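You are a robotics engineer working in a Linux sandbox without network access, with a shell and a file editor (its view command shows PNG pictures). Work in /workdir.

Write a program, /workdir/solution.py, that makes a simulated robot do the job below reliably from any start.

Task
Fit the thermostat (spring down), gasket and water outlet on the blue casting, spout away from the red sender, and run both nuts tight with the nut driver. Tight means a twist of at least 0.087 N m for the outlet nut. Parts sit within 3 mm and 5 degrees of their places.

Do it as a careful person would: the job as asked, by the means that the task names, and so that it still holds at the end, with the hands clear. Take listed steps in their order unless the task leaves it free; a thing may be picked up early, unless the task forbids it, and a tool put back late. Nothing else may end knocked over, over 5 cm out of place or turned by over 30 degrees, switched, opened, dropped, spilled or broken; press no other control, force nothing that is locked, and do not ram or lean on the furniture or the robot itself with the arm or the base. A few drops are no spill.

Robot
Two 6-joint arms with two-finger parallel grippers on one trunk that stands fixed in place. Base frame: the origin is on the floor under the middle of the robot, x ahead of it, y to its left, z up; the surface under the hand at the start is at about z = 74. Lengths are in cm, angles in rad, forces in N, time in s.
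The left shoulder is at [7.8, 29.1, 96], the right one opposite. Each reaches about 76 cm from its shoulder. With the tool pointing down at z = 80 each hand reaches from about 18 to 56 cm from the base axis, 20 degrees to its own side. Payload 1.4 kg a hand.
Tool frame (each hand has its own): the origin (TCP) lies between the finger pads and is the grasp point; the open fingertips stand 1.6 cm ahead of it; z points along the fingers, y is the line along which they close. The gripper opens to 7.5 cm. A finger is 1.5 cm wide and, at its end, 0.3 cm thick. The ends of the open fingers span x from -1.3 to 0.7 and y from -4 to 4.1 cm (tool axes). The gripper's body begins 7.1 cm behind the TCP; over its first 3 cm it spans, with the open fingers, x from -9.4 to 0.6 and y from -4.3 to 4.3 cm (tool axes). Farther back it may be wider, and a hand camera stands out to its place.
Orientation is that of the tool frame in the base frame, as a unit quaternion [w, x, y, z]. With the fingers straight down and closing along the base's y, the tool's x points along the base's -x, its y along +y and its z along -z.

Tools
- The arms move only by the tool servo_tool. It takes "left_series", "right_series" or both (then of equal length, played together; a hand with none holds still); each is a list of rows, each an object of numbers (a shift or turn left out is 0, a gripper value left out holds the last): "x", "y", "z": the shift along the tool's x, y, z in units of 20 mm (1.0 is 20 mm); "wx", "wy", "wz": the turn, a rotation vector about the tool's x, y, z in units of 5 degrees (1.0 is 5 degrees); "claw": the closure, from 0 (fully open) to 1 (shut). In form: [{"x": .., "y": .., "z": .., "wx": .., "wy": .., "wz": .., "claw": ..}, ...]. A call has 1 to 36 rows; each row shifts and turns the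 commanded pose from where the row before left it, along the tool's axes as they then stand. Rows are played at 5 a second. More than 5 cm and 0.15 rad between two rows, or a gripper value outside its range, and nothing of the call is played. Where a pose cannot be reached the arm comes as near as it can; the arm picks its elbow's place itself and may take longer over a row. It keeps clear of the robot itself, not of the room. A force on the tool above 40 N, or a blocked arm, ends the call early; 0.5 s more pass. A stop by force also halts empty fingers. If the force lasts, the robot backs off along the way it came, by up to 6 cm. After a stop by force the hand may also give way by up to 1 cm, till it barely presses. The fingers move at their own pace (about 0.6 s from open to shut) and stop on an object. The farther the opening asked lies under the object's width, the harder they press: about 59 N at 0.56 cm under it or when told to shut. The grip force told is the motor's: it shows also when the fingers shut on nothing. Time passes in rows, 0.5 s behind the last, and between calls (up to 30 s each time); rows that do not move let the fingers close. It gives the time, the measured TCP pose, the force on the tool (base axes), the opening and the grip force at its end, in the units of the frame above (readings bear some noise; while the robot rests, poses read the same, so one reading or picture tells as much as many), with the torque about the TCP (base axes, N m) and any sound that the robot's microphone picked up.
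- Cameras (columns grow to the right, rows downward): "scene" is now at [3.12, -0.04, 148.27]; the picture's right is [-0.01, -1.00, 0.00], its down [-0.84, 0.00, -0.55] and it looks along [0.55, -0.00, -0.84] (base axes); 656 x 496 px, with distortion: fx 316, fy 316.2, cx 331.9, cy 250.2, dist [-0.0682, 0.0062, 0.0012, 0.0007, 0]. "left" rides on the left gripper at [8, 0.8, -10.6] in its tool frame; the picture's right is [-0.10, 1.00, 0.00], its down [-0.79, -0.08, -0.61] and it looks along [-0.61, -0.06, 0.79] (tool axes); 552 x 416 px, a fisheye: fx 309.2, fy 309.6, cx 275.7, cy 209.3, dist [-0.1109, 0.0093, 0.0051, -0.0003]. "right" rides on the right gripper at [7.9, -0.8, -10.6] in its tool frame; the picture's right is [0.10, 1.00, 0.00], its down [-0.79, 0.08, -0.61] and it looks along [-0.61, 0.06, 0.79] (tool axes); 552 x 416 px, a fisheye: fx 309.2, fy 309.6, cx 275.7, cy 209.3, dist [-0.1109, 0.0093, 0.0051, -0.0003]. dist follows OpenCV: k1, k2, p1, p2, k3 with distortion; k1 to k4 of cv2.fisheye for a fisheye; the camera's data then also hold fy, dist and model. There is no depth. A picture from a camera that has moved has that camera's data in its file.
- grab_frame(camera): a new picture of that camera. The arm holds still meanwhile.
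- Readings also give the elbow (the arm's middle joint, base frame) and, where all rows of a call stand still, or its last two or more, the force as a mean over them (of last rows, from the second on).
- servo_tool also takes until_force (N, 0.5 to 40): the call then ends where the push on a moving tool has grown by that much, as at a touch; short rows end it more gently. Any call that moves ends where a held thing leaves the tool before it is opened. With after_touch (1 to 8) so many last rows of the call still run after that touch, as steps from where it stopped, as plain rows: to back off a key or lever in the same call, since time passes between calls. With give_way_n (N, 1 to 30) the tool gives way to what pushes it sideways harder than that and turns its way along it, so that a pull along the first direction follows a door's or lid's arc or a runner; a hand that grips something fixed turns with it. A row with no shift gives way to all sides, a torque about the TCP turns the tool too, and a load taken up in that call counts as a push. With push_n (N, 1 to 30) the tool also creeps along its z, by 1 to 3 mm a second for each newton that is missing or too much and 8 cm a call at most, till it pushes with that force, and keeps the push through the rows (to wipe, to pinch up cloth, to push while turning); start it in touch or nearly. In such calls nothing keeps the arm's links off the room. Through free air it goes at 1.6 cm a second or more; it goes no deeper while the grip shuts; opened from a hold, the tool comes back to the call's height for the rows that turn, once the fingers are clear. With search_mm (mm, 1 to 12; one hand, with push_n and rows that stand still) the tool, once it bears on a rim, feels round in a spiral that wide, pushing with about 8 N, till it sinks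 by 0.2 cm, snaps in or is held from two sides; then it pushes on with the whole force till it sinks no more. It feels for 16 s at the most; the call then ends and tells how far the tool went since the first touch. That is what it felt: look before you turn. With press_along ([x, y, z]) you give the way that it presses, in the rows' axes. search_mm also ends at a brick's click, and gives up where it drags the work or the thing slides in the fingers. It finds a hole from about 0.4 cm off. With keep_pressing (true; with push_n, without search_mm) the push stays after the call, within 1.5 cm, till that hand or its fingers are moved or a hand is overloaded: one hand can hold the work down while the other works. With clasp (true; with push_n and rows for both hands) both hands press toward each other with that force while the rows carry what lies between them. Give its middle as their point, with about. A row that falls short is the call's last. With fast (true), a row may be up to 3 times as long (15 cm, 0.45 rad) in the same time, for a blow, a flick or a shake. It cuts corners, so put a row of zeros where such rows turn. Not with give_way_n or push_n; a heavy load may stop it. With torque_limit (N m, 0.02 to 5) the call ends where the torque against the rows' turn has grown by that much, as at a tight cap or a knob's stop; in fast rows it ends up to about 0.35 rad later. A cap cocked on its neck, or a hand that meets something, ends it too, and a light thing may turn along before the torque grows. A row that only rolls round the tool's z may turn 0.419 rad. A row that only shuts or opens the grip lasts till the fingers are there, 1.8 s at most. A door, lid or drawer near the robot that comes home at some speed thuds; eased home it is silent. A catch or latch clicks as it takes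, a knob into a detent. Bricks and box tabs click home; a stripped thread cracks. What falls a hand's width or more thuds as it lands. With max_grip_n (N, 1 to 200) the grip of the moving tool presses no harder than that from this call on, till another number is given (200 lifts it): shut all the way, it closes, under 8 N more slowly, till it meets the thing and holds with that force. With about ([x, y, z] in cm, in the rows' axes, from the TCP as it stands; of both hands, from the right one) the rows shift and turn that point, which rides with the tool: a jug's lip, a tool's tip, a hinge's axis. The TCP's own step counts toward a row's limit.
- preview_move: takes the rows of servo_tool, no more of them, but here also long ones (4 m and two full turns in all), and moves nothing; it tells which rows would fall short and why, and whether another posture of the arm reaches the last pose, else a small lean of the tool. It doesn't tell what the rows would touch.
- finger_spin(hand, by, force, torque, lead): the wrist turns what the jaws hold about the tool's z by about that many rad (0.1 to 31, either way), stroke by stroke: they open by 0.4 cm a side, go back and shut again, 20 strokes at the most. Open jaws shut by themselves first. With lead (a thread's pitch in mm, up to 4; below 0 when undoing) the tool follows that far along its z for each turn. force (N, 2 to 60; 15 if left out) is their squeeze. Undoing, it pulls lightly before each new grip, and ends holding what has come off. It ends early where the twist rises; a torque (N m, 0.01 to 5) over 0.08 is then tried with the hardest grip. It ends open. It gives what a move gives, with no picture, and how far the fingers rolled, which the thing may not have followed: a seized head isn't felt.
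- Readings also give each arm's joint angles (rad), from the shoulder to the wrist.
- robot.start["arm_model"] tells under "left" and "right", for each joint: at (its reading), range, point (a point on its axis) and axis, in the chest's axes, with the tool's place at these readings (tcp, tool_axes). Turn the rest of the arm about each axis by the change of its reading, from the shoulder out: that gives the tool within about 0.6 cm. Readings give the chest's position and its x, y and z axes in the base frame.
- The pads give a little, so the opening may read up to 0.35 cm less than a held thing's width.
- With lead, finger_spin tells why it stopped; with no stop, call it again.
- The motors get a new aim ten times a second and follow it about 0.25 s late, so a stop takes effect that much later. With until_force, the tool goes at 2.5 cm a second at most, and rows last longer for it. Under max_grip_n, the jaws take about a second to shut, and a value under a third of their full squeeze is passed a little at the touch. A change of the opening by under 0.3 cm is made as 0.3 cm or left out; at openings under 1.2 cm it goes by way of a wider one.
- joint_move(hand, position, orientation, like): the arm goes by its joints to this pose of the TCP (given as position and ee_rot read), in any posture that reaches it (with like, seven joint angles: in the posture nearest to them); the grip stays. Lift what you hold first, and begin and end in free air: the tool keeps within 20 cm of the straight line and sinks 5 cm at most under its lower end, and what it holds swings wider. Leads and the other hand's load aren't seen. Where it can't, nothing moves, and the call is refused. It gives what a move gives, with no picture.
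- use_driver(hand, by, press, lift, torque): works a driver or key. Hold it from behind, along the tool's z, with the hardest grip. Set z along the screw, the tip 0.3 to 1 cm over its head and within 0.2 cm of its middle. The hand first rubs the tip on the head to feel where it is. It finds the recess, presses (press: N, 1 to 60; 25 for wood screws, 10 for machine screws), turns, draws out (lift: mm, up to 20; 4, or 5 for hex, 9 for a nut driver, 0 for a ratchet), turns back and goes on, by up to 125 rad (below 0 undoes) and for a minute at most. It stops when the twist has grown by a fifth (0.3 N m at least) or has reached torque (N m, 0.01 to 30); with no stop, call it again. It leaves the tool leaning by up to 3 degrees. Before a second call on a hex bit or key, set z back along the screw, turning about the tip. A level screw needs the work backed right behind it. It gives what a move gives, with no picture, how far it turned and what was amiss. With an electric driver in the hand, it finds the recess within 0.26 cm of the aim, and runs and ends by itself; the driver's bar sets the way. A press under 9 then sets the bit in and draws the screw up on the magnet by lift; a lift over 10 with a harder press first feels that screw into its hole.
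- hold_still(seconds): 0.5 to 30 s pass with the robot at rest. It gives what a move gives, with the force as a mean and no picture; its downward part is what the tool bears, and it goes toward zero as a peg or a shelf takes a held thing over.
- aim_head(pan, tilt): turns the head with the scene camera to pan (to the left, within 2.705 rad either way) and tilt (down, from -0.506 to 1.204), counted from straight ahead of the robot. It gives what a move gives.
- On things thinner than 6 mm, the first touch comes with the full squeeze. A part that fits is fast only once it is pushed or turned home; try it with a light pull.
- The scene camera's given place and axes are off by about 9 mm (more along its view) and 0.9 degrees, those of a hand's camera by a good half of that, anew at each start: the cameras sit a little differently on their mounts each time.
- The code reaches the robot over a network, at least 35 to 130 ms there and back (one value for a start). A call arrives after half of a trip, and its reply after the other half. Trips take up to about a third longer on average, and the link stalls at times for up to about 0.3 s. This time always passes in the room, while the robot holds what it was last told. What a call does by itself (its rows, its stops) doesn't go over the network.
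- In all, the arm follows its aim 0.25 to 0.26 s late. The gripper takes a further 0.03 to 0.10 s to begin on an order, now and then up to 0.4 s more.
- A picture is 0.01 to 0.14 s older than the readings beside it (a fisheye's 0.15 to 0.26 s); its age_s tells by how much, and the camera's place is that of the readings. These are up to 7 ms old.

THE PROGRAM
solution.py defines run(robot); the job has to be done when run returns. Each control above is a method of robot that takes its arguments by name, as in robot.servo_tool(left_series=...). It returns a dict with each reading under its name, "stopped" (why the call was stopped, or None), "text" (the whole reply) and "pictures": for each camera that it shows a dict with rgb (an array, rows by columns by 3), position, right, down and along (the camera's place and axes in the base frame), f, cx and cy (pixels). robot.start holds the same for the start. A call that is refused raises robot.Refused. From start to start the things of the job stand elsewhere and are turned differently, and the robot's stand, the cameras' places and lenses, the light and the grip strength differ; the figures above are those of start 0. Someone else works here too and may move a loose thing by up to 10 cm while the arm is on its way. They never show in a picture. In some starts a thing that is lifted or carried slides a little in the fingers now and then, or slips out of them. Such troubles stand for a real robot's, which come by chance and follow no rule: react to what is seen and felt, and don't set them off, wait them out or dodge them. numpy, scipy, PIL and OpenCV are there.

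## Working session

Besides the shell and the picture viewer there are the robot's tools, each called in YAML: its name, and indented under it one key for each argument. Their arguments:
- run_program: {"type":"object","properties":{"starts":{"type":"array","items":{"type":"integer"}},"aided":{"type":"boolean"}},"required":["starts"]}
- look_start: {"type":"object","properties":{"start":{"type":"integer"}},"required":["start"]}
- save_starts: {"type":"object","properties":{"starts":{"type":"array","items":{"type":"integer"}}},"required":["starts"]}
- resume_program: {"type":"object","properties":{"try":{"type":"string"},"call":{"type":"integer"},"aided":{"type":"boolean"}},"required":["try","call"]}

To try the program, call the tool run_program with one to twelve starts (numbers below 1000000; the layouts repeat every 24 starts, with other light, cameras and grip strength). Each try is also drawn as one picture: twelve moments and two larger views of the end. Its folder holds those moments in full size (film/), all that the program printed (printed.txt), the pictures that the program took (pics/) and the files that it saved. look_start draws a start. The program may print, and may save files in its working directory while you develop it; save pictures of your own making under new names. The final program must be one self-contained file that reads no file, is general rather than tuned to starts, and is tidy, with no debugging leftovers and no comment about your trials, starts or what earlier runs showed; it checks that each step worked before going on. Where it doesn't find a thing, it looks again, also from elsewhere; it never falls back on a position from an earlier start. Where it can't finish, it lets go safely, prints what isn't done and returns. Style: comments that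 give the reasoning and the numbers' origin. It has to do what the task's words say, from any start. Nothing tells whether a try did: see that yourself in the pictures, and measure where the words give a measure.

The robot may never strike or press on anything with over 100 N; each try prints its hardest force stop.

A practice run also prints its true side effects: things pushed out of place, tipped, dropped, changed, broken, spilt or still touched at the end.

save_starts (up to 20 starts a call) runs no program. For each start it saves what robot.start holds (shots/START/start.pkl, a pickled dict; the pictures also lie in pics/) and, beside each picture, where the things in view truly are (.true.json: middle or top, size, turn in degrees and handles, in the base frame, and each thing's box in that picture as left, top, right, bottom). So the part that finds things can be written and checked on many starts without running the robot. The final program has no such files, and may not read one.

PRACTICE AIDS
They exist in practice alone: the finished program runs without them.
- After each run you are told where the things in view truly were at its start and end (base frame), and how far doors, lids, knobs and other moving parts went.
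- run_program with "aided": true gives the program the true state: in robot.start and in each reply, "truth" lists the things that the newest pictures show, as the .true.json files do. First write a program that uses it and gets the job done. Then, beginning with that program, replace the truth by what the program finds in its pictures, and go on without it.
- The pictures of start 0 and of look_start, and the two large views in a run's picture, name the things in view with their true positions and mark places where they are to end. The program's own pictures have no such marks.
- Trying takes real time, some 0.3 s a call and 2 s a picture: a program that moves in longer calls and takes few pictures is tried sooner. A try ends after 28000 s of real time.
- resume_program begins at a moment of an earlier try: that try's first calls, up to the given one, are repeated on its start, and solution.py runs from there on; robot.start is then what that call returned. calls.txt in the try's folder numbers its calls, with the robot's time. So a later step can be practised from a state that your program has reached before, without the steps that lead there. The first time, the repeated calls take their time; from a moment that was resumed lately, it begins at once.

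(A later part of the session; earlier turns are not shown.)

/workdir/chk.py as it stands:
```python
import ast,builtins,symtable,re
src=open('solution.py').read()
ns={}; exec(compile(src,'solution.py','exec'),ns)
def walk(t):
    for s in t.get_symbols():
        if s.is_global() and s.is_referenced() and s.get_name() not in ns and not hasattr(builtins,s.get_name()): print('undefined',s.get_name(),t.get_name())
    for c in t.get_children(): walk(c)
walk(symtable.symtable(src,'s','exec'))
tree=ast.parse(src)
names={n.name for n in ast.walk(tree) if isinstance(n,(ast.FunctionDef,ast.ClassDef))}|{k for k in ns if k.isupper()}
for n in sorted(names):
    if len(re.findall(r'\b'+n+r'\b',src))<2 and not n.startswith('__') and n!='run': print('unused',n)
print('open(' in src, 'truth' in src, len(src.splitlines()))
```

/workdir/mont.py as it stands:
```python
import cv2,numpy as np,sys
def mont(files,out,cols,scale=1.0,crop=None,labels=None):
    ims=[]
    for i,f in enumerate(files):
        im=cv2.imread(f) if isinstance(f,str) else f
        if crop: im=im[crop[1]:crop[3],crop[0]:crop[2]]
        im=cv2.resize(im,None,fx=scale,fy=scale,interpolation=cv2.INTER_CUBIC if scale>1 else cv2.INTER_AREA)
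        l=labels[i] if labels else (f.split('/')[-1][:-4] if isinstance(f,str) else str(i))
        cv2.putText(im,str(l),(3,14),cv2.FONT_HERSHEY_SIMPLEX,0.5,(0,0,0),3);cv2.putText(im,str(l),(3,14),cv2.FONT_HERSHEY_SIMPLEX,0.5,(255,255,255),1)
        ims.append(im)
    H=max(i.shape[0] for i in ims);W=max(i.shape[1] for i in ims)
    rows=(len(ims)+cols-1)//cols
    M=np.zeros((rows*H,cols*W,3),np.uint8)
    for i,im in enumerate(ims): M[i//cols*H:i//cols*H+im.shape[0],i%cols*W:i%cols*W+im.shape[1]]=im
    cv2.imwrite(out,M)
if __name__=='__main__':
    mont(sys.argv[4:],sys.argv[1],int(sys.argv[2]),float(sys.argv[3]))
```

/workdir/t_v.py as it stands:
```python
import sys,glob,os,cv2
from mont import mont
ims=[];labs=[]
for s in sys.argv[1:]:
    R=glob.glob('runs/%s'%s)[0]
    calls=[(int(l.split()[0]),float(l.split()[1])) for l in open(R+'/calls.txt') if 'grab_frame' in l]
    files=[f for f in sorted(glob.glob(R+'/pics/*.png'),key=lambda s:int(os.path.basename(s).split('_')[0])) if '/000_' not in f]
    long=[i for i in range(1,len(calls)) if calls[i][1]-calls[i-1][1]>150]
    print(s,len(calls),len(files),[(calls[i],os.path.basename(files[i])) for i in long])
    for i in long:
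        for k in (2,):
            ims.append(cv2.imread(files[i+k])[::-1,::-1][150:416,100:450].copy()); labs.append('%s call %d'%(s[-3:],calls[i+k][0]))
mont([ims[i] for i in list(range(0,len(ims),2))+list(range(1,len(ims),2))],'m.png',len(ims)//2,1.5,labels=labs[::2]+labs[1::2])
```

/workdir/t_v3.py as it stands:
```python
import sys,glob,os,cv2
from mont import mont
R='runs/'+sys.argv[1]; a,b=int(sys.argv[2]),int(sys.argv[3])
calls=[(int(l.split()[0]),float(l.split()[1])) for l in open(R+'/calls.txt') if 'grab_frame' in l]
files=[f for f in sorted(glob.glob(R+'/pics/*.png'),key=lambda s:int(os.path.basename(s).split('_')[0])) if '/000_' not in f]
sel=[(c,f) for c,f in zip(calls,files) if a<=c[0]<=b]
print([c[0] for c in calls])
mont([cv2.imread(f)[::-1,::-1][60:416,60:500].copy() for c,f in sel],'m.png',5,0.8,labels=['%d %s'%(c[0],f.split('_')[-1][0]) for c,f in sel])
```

View /workdir/m1.png

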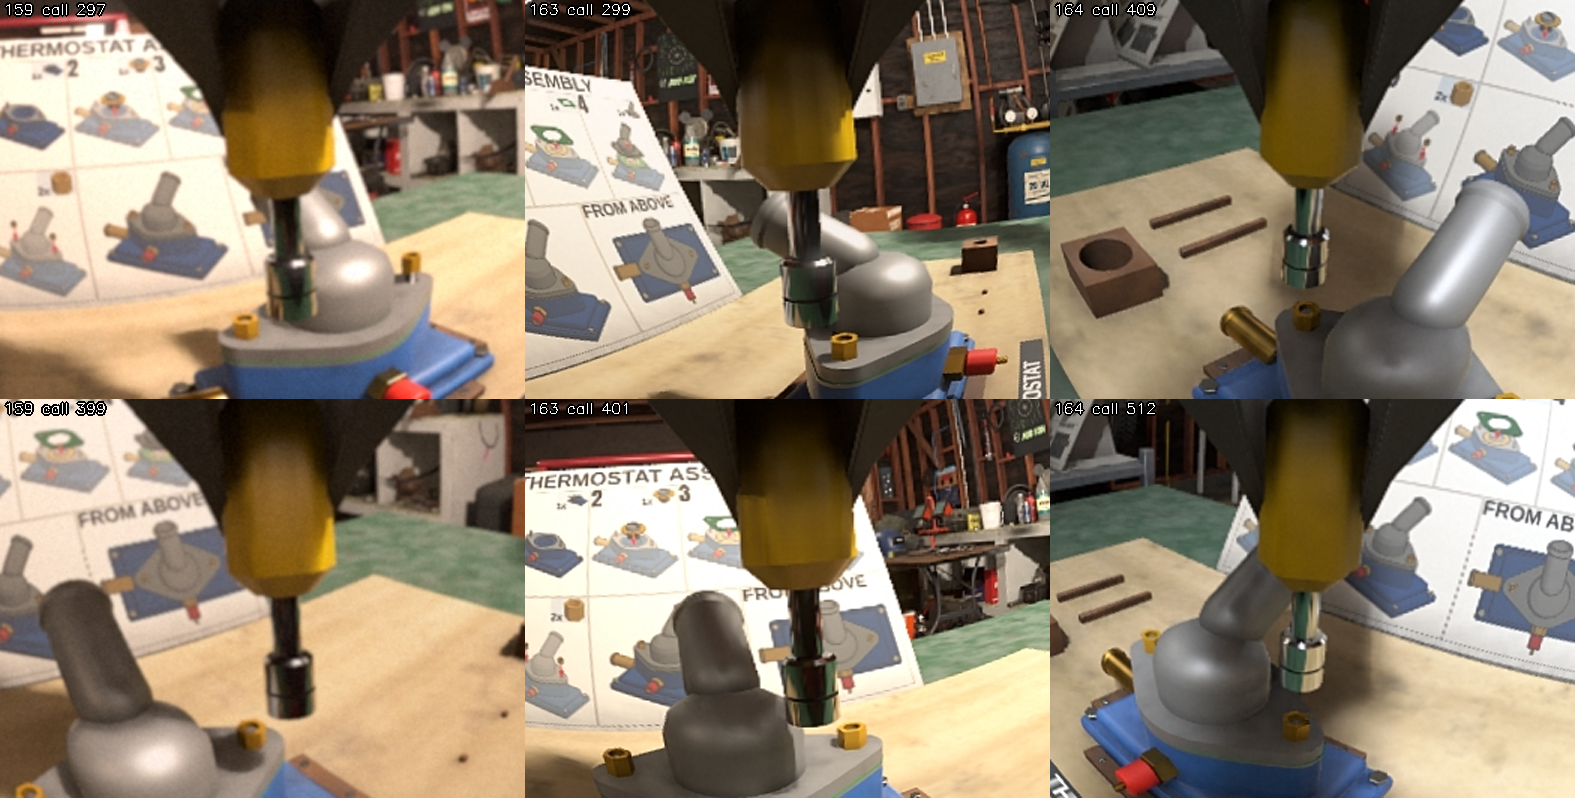

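View /workdir/m2.png

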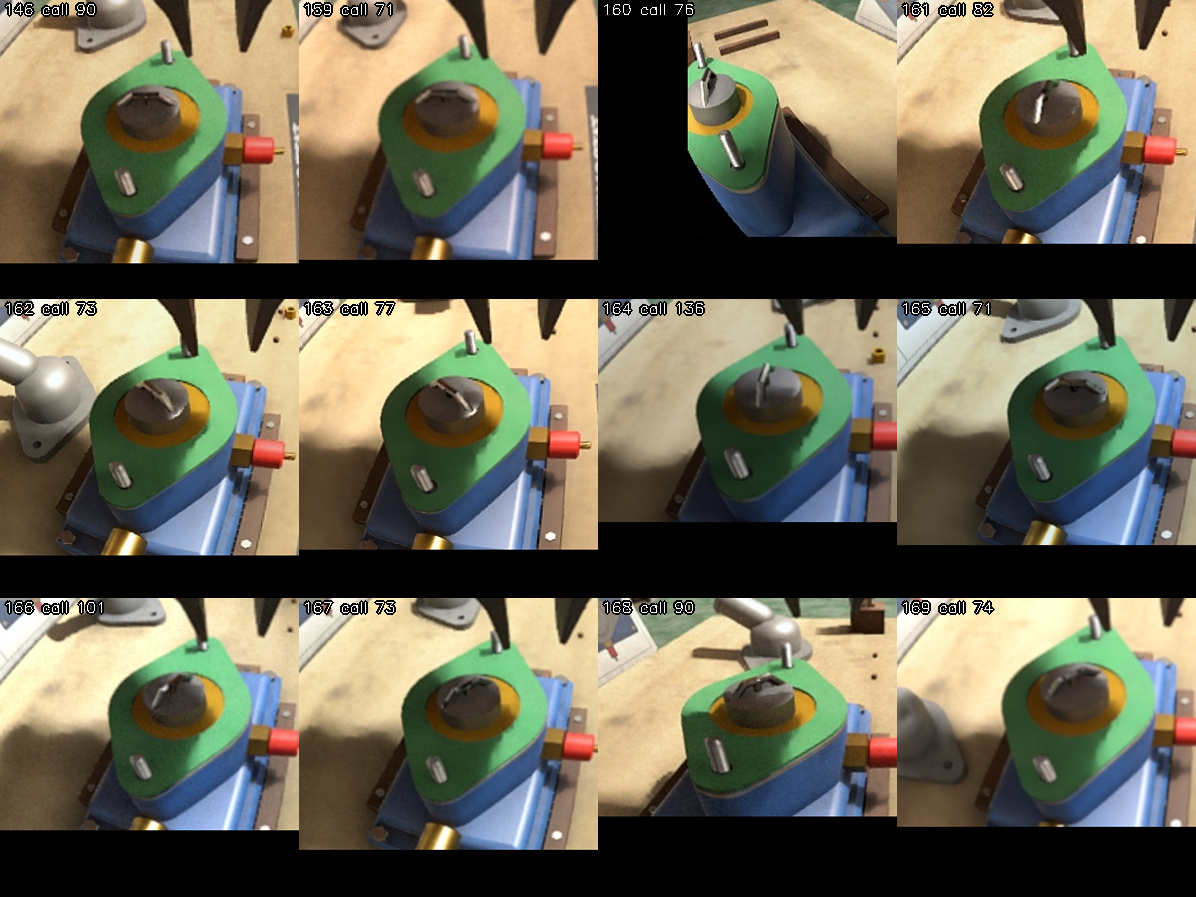

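run_program:
  starts: [170,171,172,173,174,175,176,177,178,179,180,181]

```text
start 170: the program ran to its end; ended at 1109 s after 385 calls; force stops 0; side effects: none; picture: runs/073_start170/film.png
truly, at the start (base frame, cm): brass wax thermostat middle [35.2, -0.1, 75.8], turned 169.0 degrees; outlet gasket middle [56.0, 24.0, 76.4], turned -90.0 degrees; water outlet middle [59.9, -16.4, 79.2], turned -99.0 degrees; outlet nut middle [37.6, 5.0, 74.4], turned 54.0 degrees; outlet nut middle [40.8, -15.0, 75.9], turned 28.0 degrees; stubby nut driver middle [46.0, -27.0, 80.4], turned -90.0 degrees; water jacket casting middle [48.7, 3.0, 79.0], turned -90.0 degrees; thermostat parts board middle [54.5, 2.0, 76.2], turned -90.0 degrees
truly, at the end (base frame, cm): outlet gasket middle [49.4, 2.0, 81.1], turned -90.0 degrees; water outlet middle [50.8, 2.0, 84.9], turned -90.0 degrees; outlet nut middle [49.5, 6.6, 82.3], turned -13.0 degrees; outlet nut middle [49.5, -2.6, 82.3], turned -23.0 degrees; stubby nut driver middle [46.0, -27.0, 80.4], turned -87.0 degrees
The thermostat, gasket and outlet are fitted, both nuts are tight, and the nut driver is in its holder.

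start 171: the program ran to its end; ended at 1180 s after 421 calls; force stops 0; side effects: none; picture: runs/073_start171/film.png
truly, at the start (base frame, cm): brass wax thermostat middle [38.2, 24.3, 75.8], turned 94.0 degrees; outlet gasket middle [56.0, 24.0, 76.4], turned -90.0 degrees; water outlet middle [56.6, -20.7, 79.2], turned 71.0 degrees; outlet nut middle [37.7, 8.0, 74.4], turned -149.0 degrees; outlet nut middle [38.2, 5.3, 74.4], turned -157.0 degrees; stubby nut driver middle [46.0, -27.0, 80.4], turned -90.0 degrees; water jacket casting middle [48.7, 3.0, 79.0], turned -90.0 degrees; thermostat parts board middle [54.5, 2.0, 76.2], turned -90.0 degrees
truly, at the end (base frame, cm): outlet gasket middle [49.5, 2.0, 81.1], turned -91.0 degrees; water outlet middle [50.8, 2.1, 84.9], turned -90.0 degrees; outlet nut middle [49.5, 6.6, 82.3], turned 141.0 degrees; outlet nut middle [49.5, -2.6, 82.3], turned 138.0 degrees; stubby nut driver middle [46.0, -27.0, 80.4], turned -137.0 degrees
The thermostat, gasket and outlet are fitted, both nuts are tight, and the nut driver is in its holder.

start 172: the program ran to its end; ended at 1221 s after 433 calls; force stops 0; side effects: none; picture: runs/073_start172/film.png
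truly, at the start (base frame, cm): brass wax thermostat middle [40.5, 35.3, 75.9], turned 43.0 degrees; outlet gasket middle [61.0, 34.0, 76.4], turned -90.0 degrees; water outlet middle [56.5, -6.5, 79.2], turned -19.0 degrees; outlet nut middle [45.6, 16.8, 75.9], turned -9.0 degrees; outlet nut middle [43.5, 25.6, 74.5], turned 90.0 degrees; stubby nut driver middle [51.0, -17.0, 80.4], turned -90.0 degrees; water jacket casting middle [53.7, 13.0, 79.0], turned -90.0 degrees; thermostat parts board middle [59.5, 12.0, 76.2], turned -90.0 degrees
truly, at the end (base frame, cm): outlet gasket middle [54.4, 11.9, 81.1], turned -91.0 degrees; water outlet middle [55.8, 11.9, 84.9], turned -90.0 degrees; outlet nut middle [54.5, 7.4, 82.3], turned -12.0 degrees; outlet nut middle [54.6, 16.6, 82.3], turned 58.0 degrees; stubby nut driver middle [51.0, -17.0, 80.4], turned -68.0 degrees
The thermostat, gasket and outlet are fitted, both nuts are tight, and the nut driver is in its holder.

start 173: the program ran to its end; ended at 1156 s after 409 calls; force stops 0; side effects: none; picture: runs/073_start173/film.png
truly, at the start (base frame, cm): brass wax thermostat middle [37.2, 9.3, 75.8], turned 2.0 degrees; outlet gasket middle [56.0, 29.0, 76.4], turned -90.0 degrees; water outlet middle [63.4, 7.9, 79.2], turned 174.0 degrees; outlet nut middle [40.0, 18.3, 75.9], turned -30.0 degrees; outlet nut middle [39.8, -1.1, 75.9], turned 134.0 degrees; stubby nut driver middle [46.0, -22.0, 80.4], turned -90.0 degrees; water jacket casting middle [48.7, 8.0, 79.0], turned -90.0 degrees; thermostat parts board middle [54.5, 7.0, 76.2], turned -90.0 degrees
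truly, at the end (base frame, cm): outlet gasket middle [49.5, 6.9, 81.1], turned -90.0 degrees; water outlet middle [50.8, 6.9, 84.9], turned -90.0 degrees; outlet nut middle [49.5, 2.4, 82.3], turned -113.0 degrees; stubby nut driver middle [46.1, -22.0, 80.4], turned -136.0 degrees
The thermostat, gasket and outlet are fitted, both nuts are tight, and the nut driver is in its holder.

start 174: the program ran to its end; ended at 1096 s after 391 calls; force stops 0; side effects: none; picture: runs/073_start174/film.png
truly, at the start (base frame, cm): brass wax thermostat middle [44.2, 27.1, 77.3], turned 158.0 degrees; outlet gasket middle [56.0, 24.0, 76.4], turned -90.0 degrees; water outlet middle [60.3, -18.6, 79.2], turned -134.0 degrees; outlet nut middle [41.9, -22.1, 75.9], turned -3.0 degrees; outlet nut middle [40.0, 6.3, 75.9], turned 93.0 degrees; stubby nut driver middle [46.0, -27.0, 80.4], turned -90.0 degrees
truly, at the end (base frame, cm): brass wax thermostat middle [49.5, 2.0, 80.1], turned 134.0 degrees; outlet gasket middle [49.4, 2.1, 81.1], turned -90.0 degrees; water outlet middle [50.8, 2.0, 84.9], turned -90.0 degrees; outlet nut middle [49.5, 6.6, 82.3], turned -13.0 degrees; outlet nut middle [49.5, -2.6, 82.3], turned 45.0 degrees; stubby nut driver middle [46.0, -27.0, 80.4], turned -86.0 degrees
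The thermostat, gasket and outlet are fitted, both nuts are tight, and the nut driver is in its holder.

start 175: the program ran to its end; ended at 1377 s after 495 calls; force stops 0; side effects: none; picture: runs/073_start175/film.png
truly, at the start (base frame, cm): brass wax thermostat middle [45.9, 21.0, 77.3], turned -142.0 degrees; outlet gasket middle [56.0, 14.0, 76.4], turned -90.0 degrees; water outlet middle [60.8, -28.5, 79.2], turned -46.0 degrees; outlet nut middle [36.6, -1.5, 74.4], turned 73.0 degrees; outlet nut middle [39.8, -18.2, 75.9], turned 36.0 degrees; stubby nut driver middle [46.0, -37.0, 80.4], turned -90.0 degrees; water jacket casting middle [48.6, -7.0, 79.0], turned -90.0 degrees; thermostat parts board middle [54.5, -8.0, 76.2], turned -90.0 degrees
truly, at the end (base frame, cm): brass wax thermostat middle [49.6, -8.0, 80.1], turned 113.0 degrees; outlet gasket middle [49.4, -8.0, 81.1], turned -90.0 degrees; water outlet middle [50.8, -8.0, 84.9], turned -90.0 degrees; outlet nut middle [49.5, -3.4, 82.3], turned 36.0 degrees; outlet nut middle [49.5, -12.6, 82.3], turned 26.0 degrees; stubby nut driver middle [46.0, -37.0, 80.4], turned -99.0 degrees
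Trying again, since the left arm was stopped: stopped in row 7 (left hand): the held thing left the tool; the commanded pose is now the measured one.
Trying again, since the left arm was stopped: stopped in row 4 (left hand): the held thing left the tool; the commanded pose is now the measured one.
Trying again, since the right arm was stopped: stopped in row 11 (right hand): the held thing left the tool; the commanded pose is now the measured one.
Trying again, since the outlet can't be reached as it lies.
Trying again, since the right arm was stopped: stopped in row 5 (right hand): the held thing left the tool; the commanded pose is now the measured one.
The thermostat, gasket and outlet are fitted, both nuts are tight, and the nut driver is in its holder.

start 176: the program ran to its end; ended at 1267 s after 475 calls; force stops 0; side effects: none; picture: runs/073_start176/film.png
truly, at the start (base frame, cm): brass wax thermostat middle [36.3, 25.8, 75.8], turned -45.0 degrees; outlet gasket middle [56.0, 29.0, 76.4], turned -90.0 degrees; water outlet middle [60.5, -11.4, 79.2], turned 87.0 degrees; outlet nut middle [42.3, -16.6, 75.9], turned -29.0 degrees; outlet nut middle [35.6, 15.7, 74.4], turned 137.0 degrees; stubby nut driver middle [46.0, -22.0, 80.4], turned -90.0 degrees; water jacket casting middle [48.7, 8.0, 79.0], turned -90.0 degrees; thermostat parts board middle [54.5, 7.0, 76.2], turned -90.0 degrees
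truly, at the end (base frame, cm): outlet gasket middle [49.5, 6.9, 81.1], turned -91.0 degrees; water outlet middle [50.9, 7.0, 84.9], turned -91.0 degrees; outlet nut middle [49.5, 11.6, 82.3], turned -39.0 degrees; outlet nut middle [49.5, 2.4, 82.3], turned 68.0 degrees; stubby nut driver middle [46.0, -22.0, 80.4], turned 159.0 degrees
Trying again, since the thermostat is not in its place.
Trying again, since the right arm was stopped: stopped in row 7 (right hand): the held thing left the tool; the commanded pose is now the measured one.
The thermostat, gasket and outlet are fitted, both nuts are tight, and the nut driver is in its holder.

start 177: the program ran to its end; ended at 1282 s after 467 calls; force stops 0; side effects: none; picture: runs/073_start177/film.png
truly, at the start (base frame, cm): brass wax thermostat middle [38.1, 8.2, 75.8], turned -93.0 degrees; outlet gasket middle [56.0, 24.0, 76.4], turned -90.0 degrees; water outlet middle [57.7, -15.4, 79.2], turned 66.0 degrees; outlet nut middle [39.0, -16.4, 74.5], turned 95.0 degrees; outlet nut middle [35.6, -11.1, 74.4], turned -144.0 degrees; stubby nut driver middle [46.0, -27.0, 80.4], turned -90.0 degrees; water jacket casting middle [48.7, 3.0, 79.0], turned -90.0 degrees; thermostat parts board middle [54.5, 2.0, 76.2], turned -90.0 degrees
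truly, at the end (base frame, cm): outlet gasket middle [49.4, 2.0, 81.1], turned -90.0 degrees; water outlet middle [50.8, 2.1, 84.9], turned -90.0 degrees; outlet nut middle [49.5, 6.6, 82.3], turned -131.0 degrees; outlet nut middle [49.5, -2.6, 82.3], turned 160.0 degrees; stubby nut driver middle [46.0, -27.0, 80.4], turned -84.0 degrees
The thermostat, gasket and outlet are fitted, both nuts are tight, and the nut driver is in its holder.

start 178: the program ran to its end; ended at 1151 s after 394 calls; force stops 0; side effects: none; picture: runs/073_start178/film.png
truly, at the start (base frame, cm): brass wax thermostat middle [45.0, 31.4, 77.3], turned 119.0 degrees; outlet gasket middle [56.0, 29.0, 76.4], turned -90.0 degrees; water outlet middle [58.2, -11.4, 79.2], turned -118.0 degrees; outlet nut middle [35.8, -9.9, 74.4], turned -171.0 degrees; outlet nut middle [41.2, -5.0, 75.9], turned -2.0 degrees; stubby nut driver middle [46.0, -22.0, 80.4], turned -90.0 degrees
truly, at the end (base frame, cm): outlet gasket middle [49.5, 7.0, 81.1], turned -90.0 degrees; water outlet middle [50.9, 6.9, 84.9], turned -90.0 degrees; outlet nut middle [49.6, 11.5, 82.3], turned 167.0 degrees; outlet nut middle [49.5, 2.3, 82.3], turned -51.0 degrees; stubby nut driver middle [46.0, -22.0, 80.4], turned -138.0 degrees
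The thermostat, gasket and outlet are fitted, both nuts are tight, and the nut driver is in its holder.

start 179: the program ran to its end; ended at 1094 s after 391 calls; force stops 0; side effects: none; picture: runs/073_start179/film.png
truly, at the start (base frame, cm): brass wax thermostat middle [38.1, -18.9, 75.8], turned -176.0 degrees; outlet gasket middle [56.0, 14.0, 76.4], turned -90.0 degrees; water outlet middle [51.0, -26.7, 79.2], turned 153.0 degrees; outlet nut middle [40.4, -35.9, 75.9], turned -81.0 degrees; outlet nut middle [40.7, -28.6, 75.9], turned -26.0 degrees; stubby nut driver middle [46.0, -37.0, 80.4], turned -90.0 degrees; water jacket casting middle [48.7, -7.0, 79.0], turned -90.0 degrees; thermostat parts board middle [54.5, -8.0, 76.2], turned -90.0 degrees
truly, at the end (base frame, cm): brass wax thermostat middle [49.6, -8.0, 80.1], turned -153.0 degrees; outlet gasket middle [49.5, -8.0, 81.1], turned -90.0 degrees; water outlet middle [50.8, -7.9, 84.9], turned -90.0 degrees; outlet nut middle [49.5, -12.6, 82.3], turned -95.0 degrees; outlet nut middle [49.5, -3.4, 82.3], turned -25.0 degrees; stubby nut driver middle [46.0, -37.0, 80.4], turned -97.0 degrees
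The thermostat, gasket and outlet are fitted, both nuts are tight, and the nut driver is in its holder.

start 180: the program ran to its end; ended at 1230 s after 443 calls; force stops 0; side effects: none; picture: runs/073_start180/film.png
truly, at the start (base frame, cm): brass wax thermostat middle [35.2, 6.4, 75.8], turned -57.0 degrees; outlet gasket middle [56.0, 24.0, 76.4], turned -90.0 degrees; water outlet middle [54.7, -16.5, 79.2], turned 143.0 degrees; outlet nut middle [37.7, -6.9, 74.4], turned 80.0 degrees; outlet nut middle [37.0, -21.2, 74.4], turned -21.0 degrees; water jacket casting middle [48.7, 3.0, 79.0], turned -90.0 degrees; thermostat parts board middle [54.5, 2.0, 76.2], turned -90.0 degrees; stubby nut driver middle [46.0, -27.0, 80.4], turned -90.0 degrees
truly, at the end (base frame, cm): outlet gasket middle [49.5, 2.1, 81.1], turned -91.0 degrees; water outlet middle [50.8, 2.1, 84.9], turned -90.0 degrees; outlet nut middle [49.6, 6.6, 82.3], turned 19.0 degrees; outlet nut middle [49.5, -2.6, 82.3], turned -22.0 degrees; stubby nut driver middle [46.0, -27.0, 80.4], turned -146.0 degrees
The thermostat, gasket and outlet are fitted, both nuts are tight, and the nut driver is in its holder.

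start 181: the program ran to its end; ended at 1159 s after 403 calls; force stops 0; side effects: none; picture: runs/073_start181/film.png
truly, at the start (base frame, cm): brass wax thermostat middle [37.0, 17.2, 75.8], turned 142.0 degrees; outlet gasket middle [56.0, 24.0, 76.4], turned -90.0 degrees; water outlet middle [56.4, -18.0, 79.2], turned -90.0 degrees; outlet nut middle [35.7, -16.5, 74.4], turned -121.0 degrees; outlet nut middle [37.5, -6.1, 74.4], turned -31.0 degrees; stubby nut driver middle [46.0, -27.0, 80.4], turned -90.0 degrees; water jacket casting middle [48.7, 3.0, 79.0], turned -90.0 degrees; thermostat parts board middle [54.5, 2.0, 76.2], turned -90.0 degrees
truly, at the end (base frame, cm): outlet gasket middle [49.5, 2.0, 81.1], turned -91.0 degrees; water outlet middle [50.8, 2.0, 84.9], turned -90.0 degrees; outlet nut middle [49.5, 6.6, 82.3], turned -159.0 degrees; outlet nut middle [49.5, -2.6, 82.3], turned -60.0 degrees; stubby nut driver middle [46.0, -27.0, 80.4], turned 155.0 degrees
The thermostat, gasket and outlet are fitted, both nuts are tight, and the nut driver is in its holder.
```

```bash
cd /workdir && python t_v.py 073_start173 073_start175 073_start176 && cp m.png m1.png; python t_v4.py 073; md5sum solution.py runs/073_start181/solution.py runs/072_start159/solution.py; python chk.py; grep -n -i "start [0-9]\|trial\|debug\|TODO\|earlier run" solution.py | head; cat runs/07[23]_*/printed.txt | grep -c "left the tool"; grep -l "left the tool" runs/07[23]_*/printed.txt
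```

```text
073_start173 72 72 [((283, 732.5), '326_left.png'), ((386, 1104.6), '437_left.png')]
073_start175 86 86 [((371, 971.9), '421_right.png'), ((473, 1328.5), '529_right.png')]
073_start176 83 83 [((348, 848.2), '396_left.png'), ((452, 1209.7), '506_left.png')]
none runs/073_start180
7ecdf5e6599c3b5a74665c10508032ec  solution.py
7ecdf5e6599c3b5a74665c10508032ec  runs/073_start181/solution.py
7ecdf5e6599c3b5a74665c10508032ec  runs/072_start159/solution.py
False False 2130
9
runs/072_start146/printed.txt
runs/072_start164/printed.txt
runs/072_start168/printed.txt
runs/073_start175/printed.txt
runs/073_start176/printed.txt
```

View /workdir/m1.png

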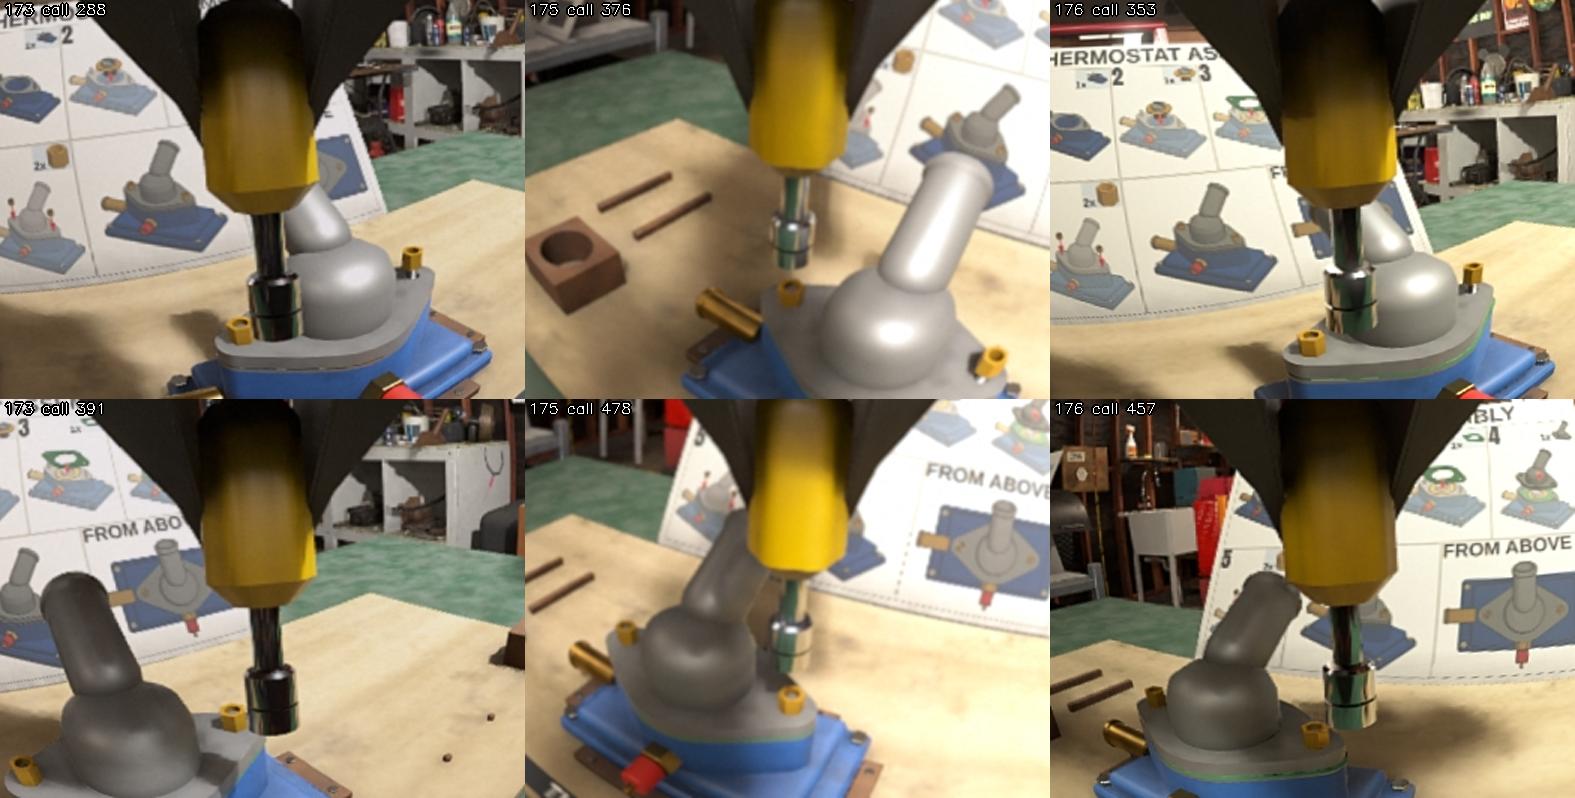

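View /workdir/m2.png

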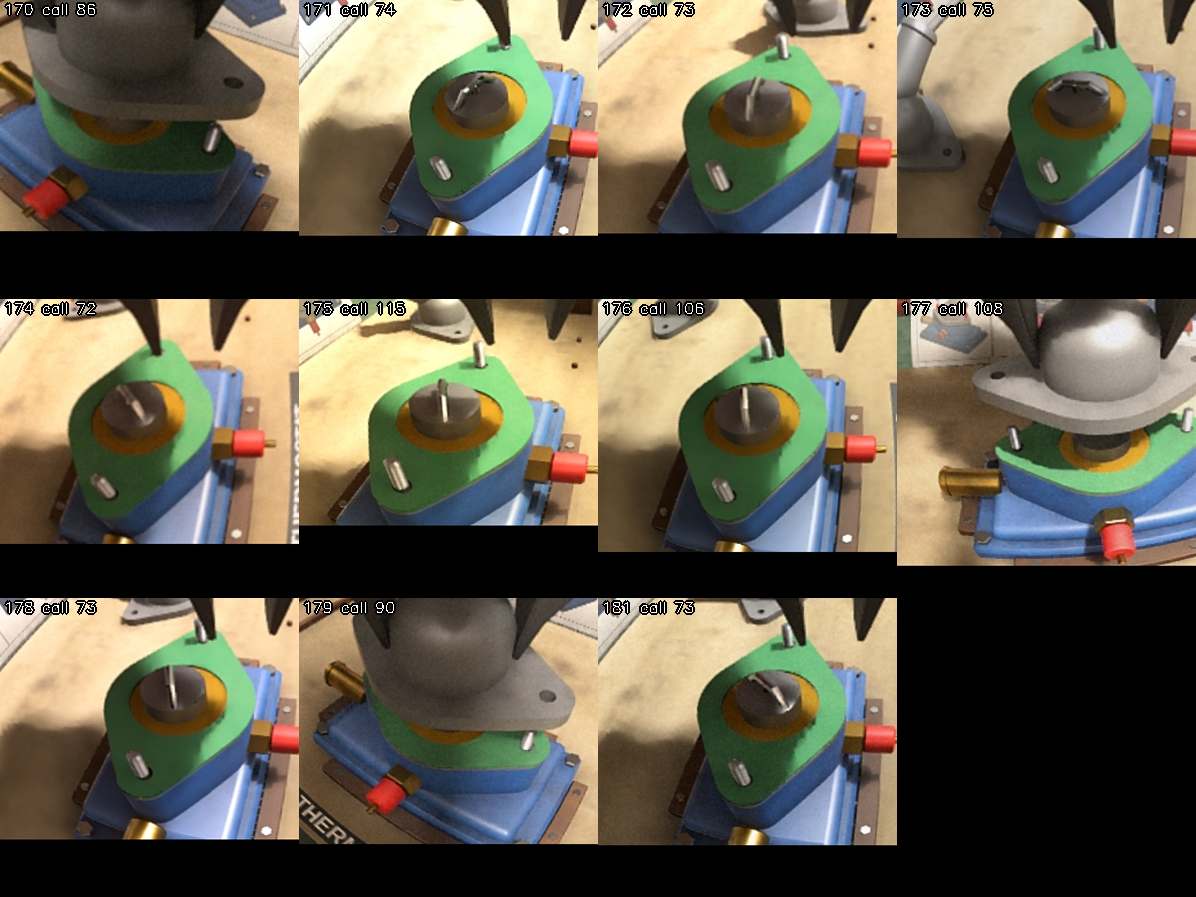

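```bash
cd /workdir && python t_v3.py 073_start180 38 100 >/dev/null; cat runs/07[23]_*/printed.txt | grep "Trying again" | sed 's/stopped in row.*the held/held/; s/the \(left\|right\) arm/an arm/' | sort | uniq -c; grep -l "Trying again" runs/07[23]_*/printed.txt | wc -l
```

```text
      2 Trying again, since a nut does not catch on its stud.
      9 Trying again, since an arm was stopped: held thing left the tool; the commanded pose is now the measured one.
      1 Trying again, since the nut has slid in the fingers.
      1 Trying again, since the outlet can't be reached as it lies.
      1 Trying again, since the thermostat does not go into its place.
      1 Trying again, since the thermostat is not in its place.
7
```

View /workdir/m.png

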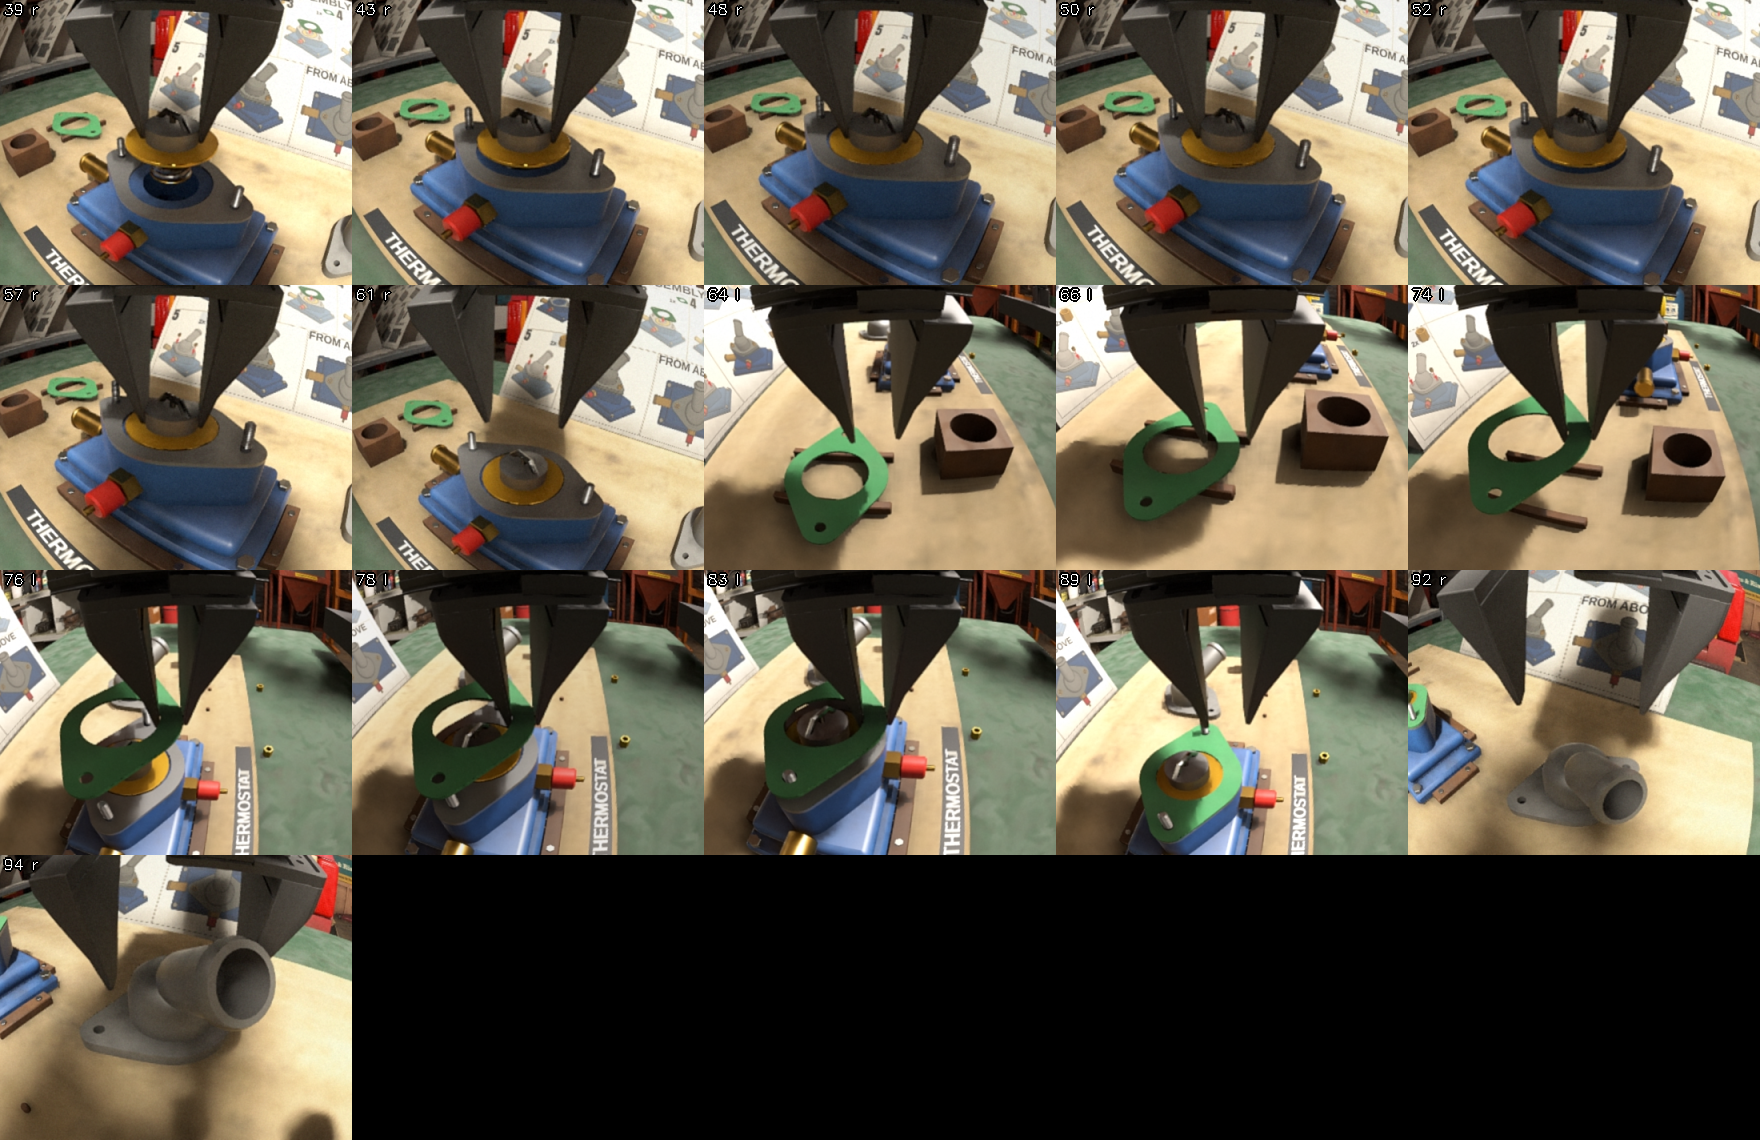

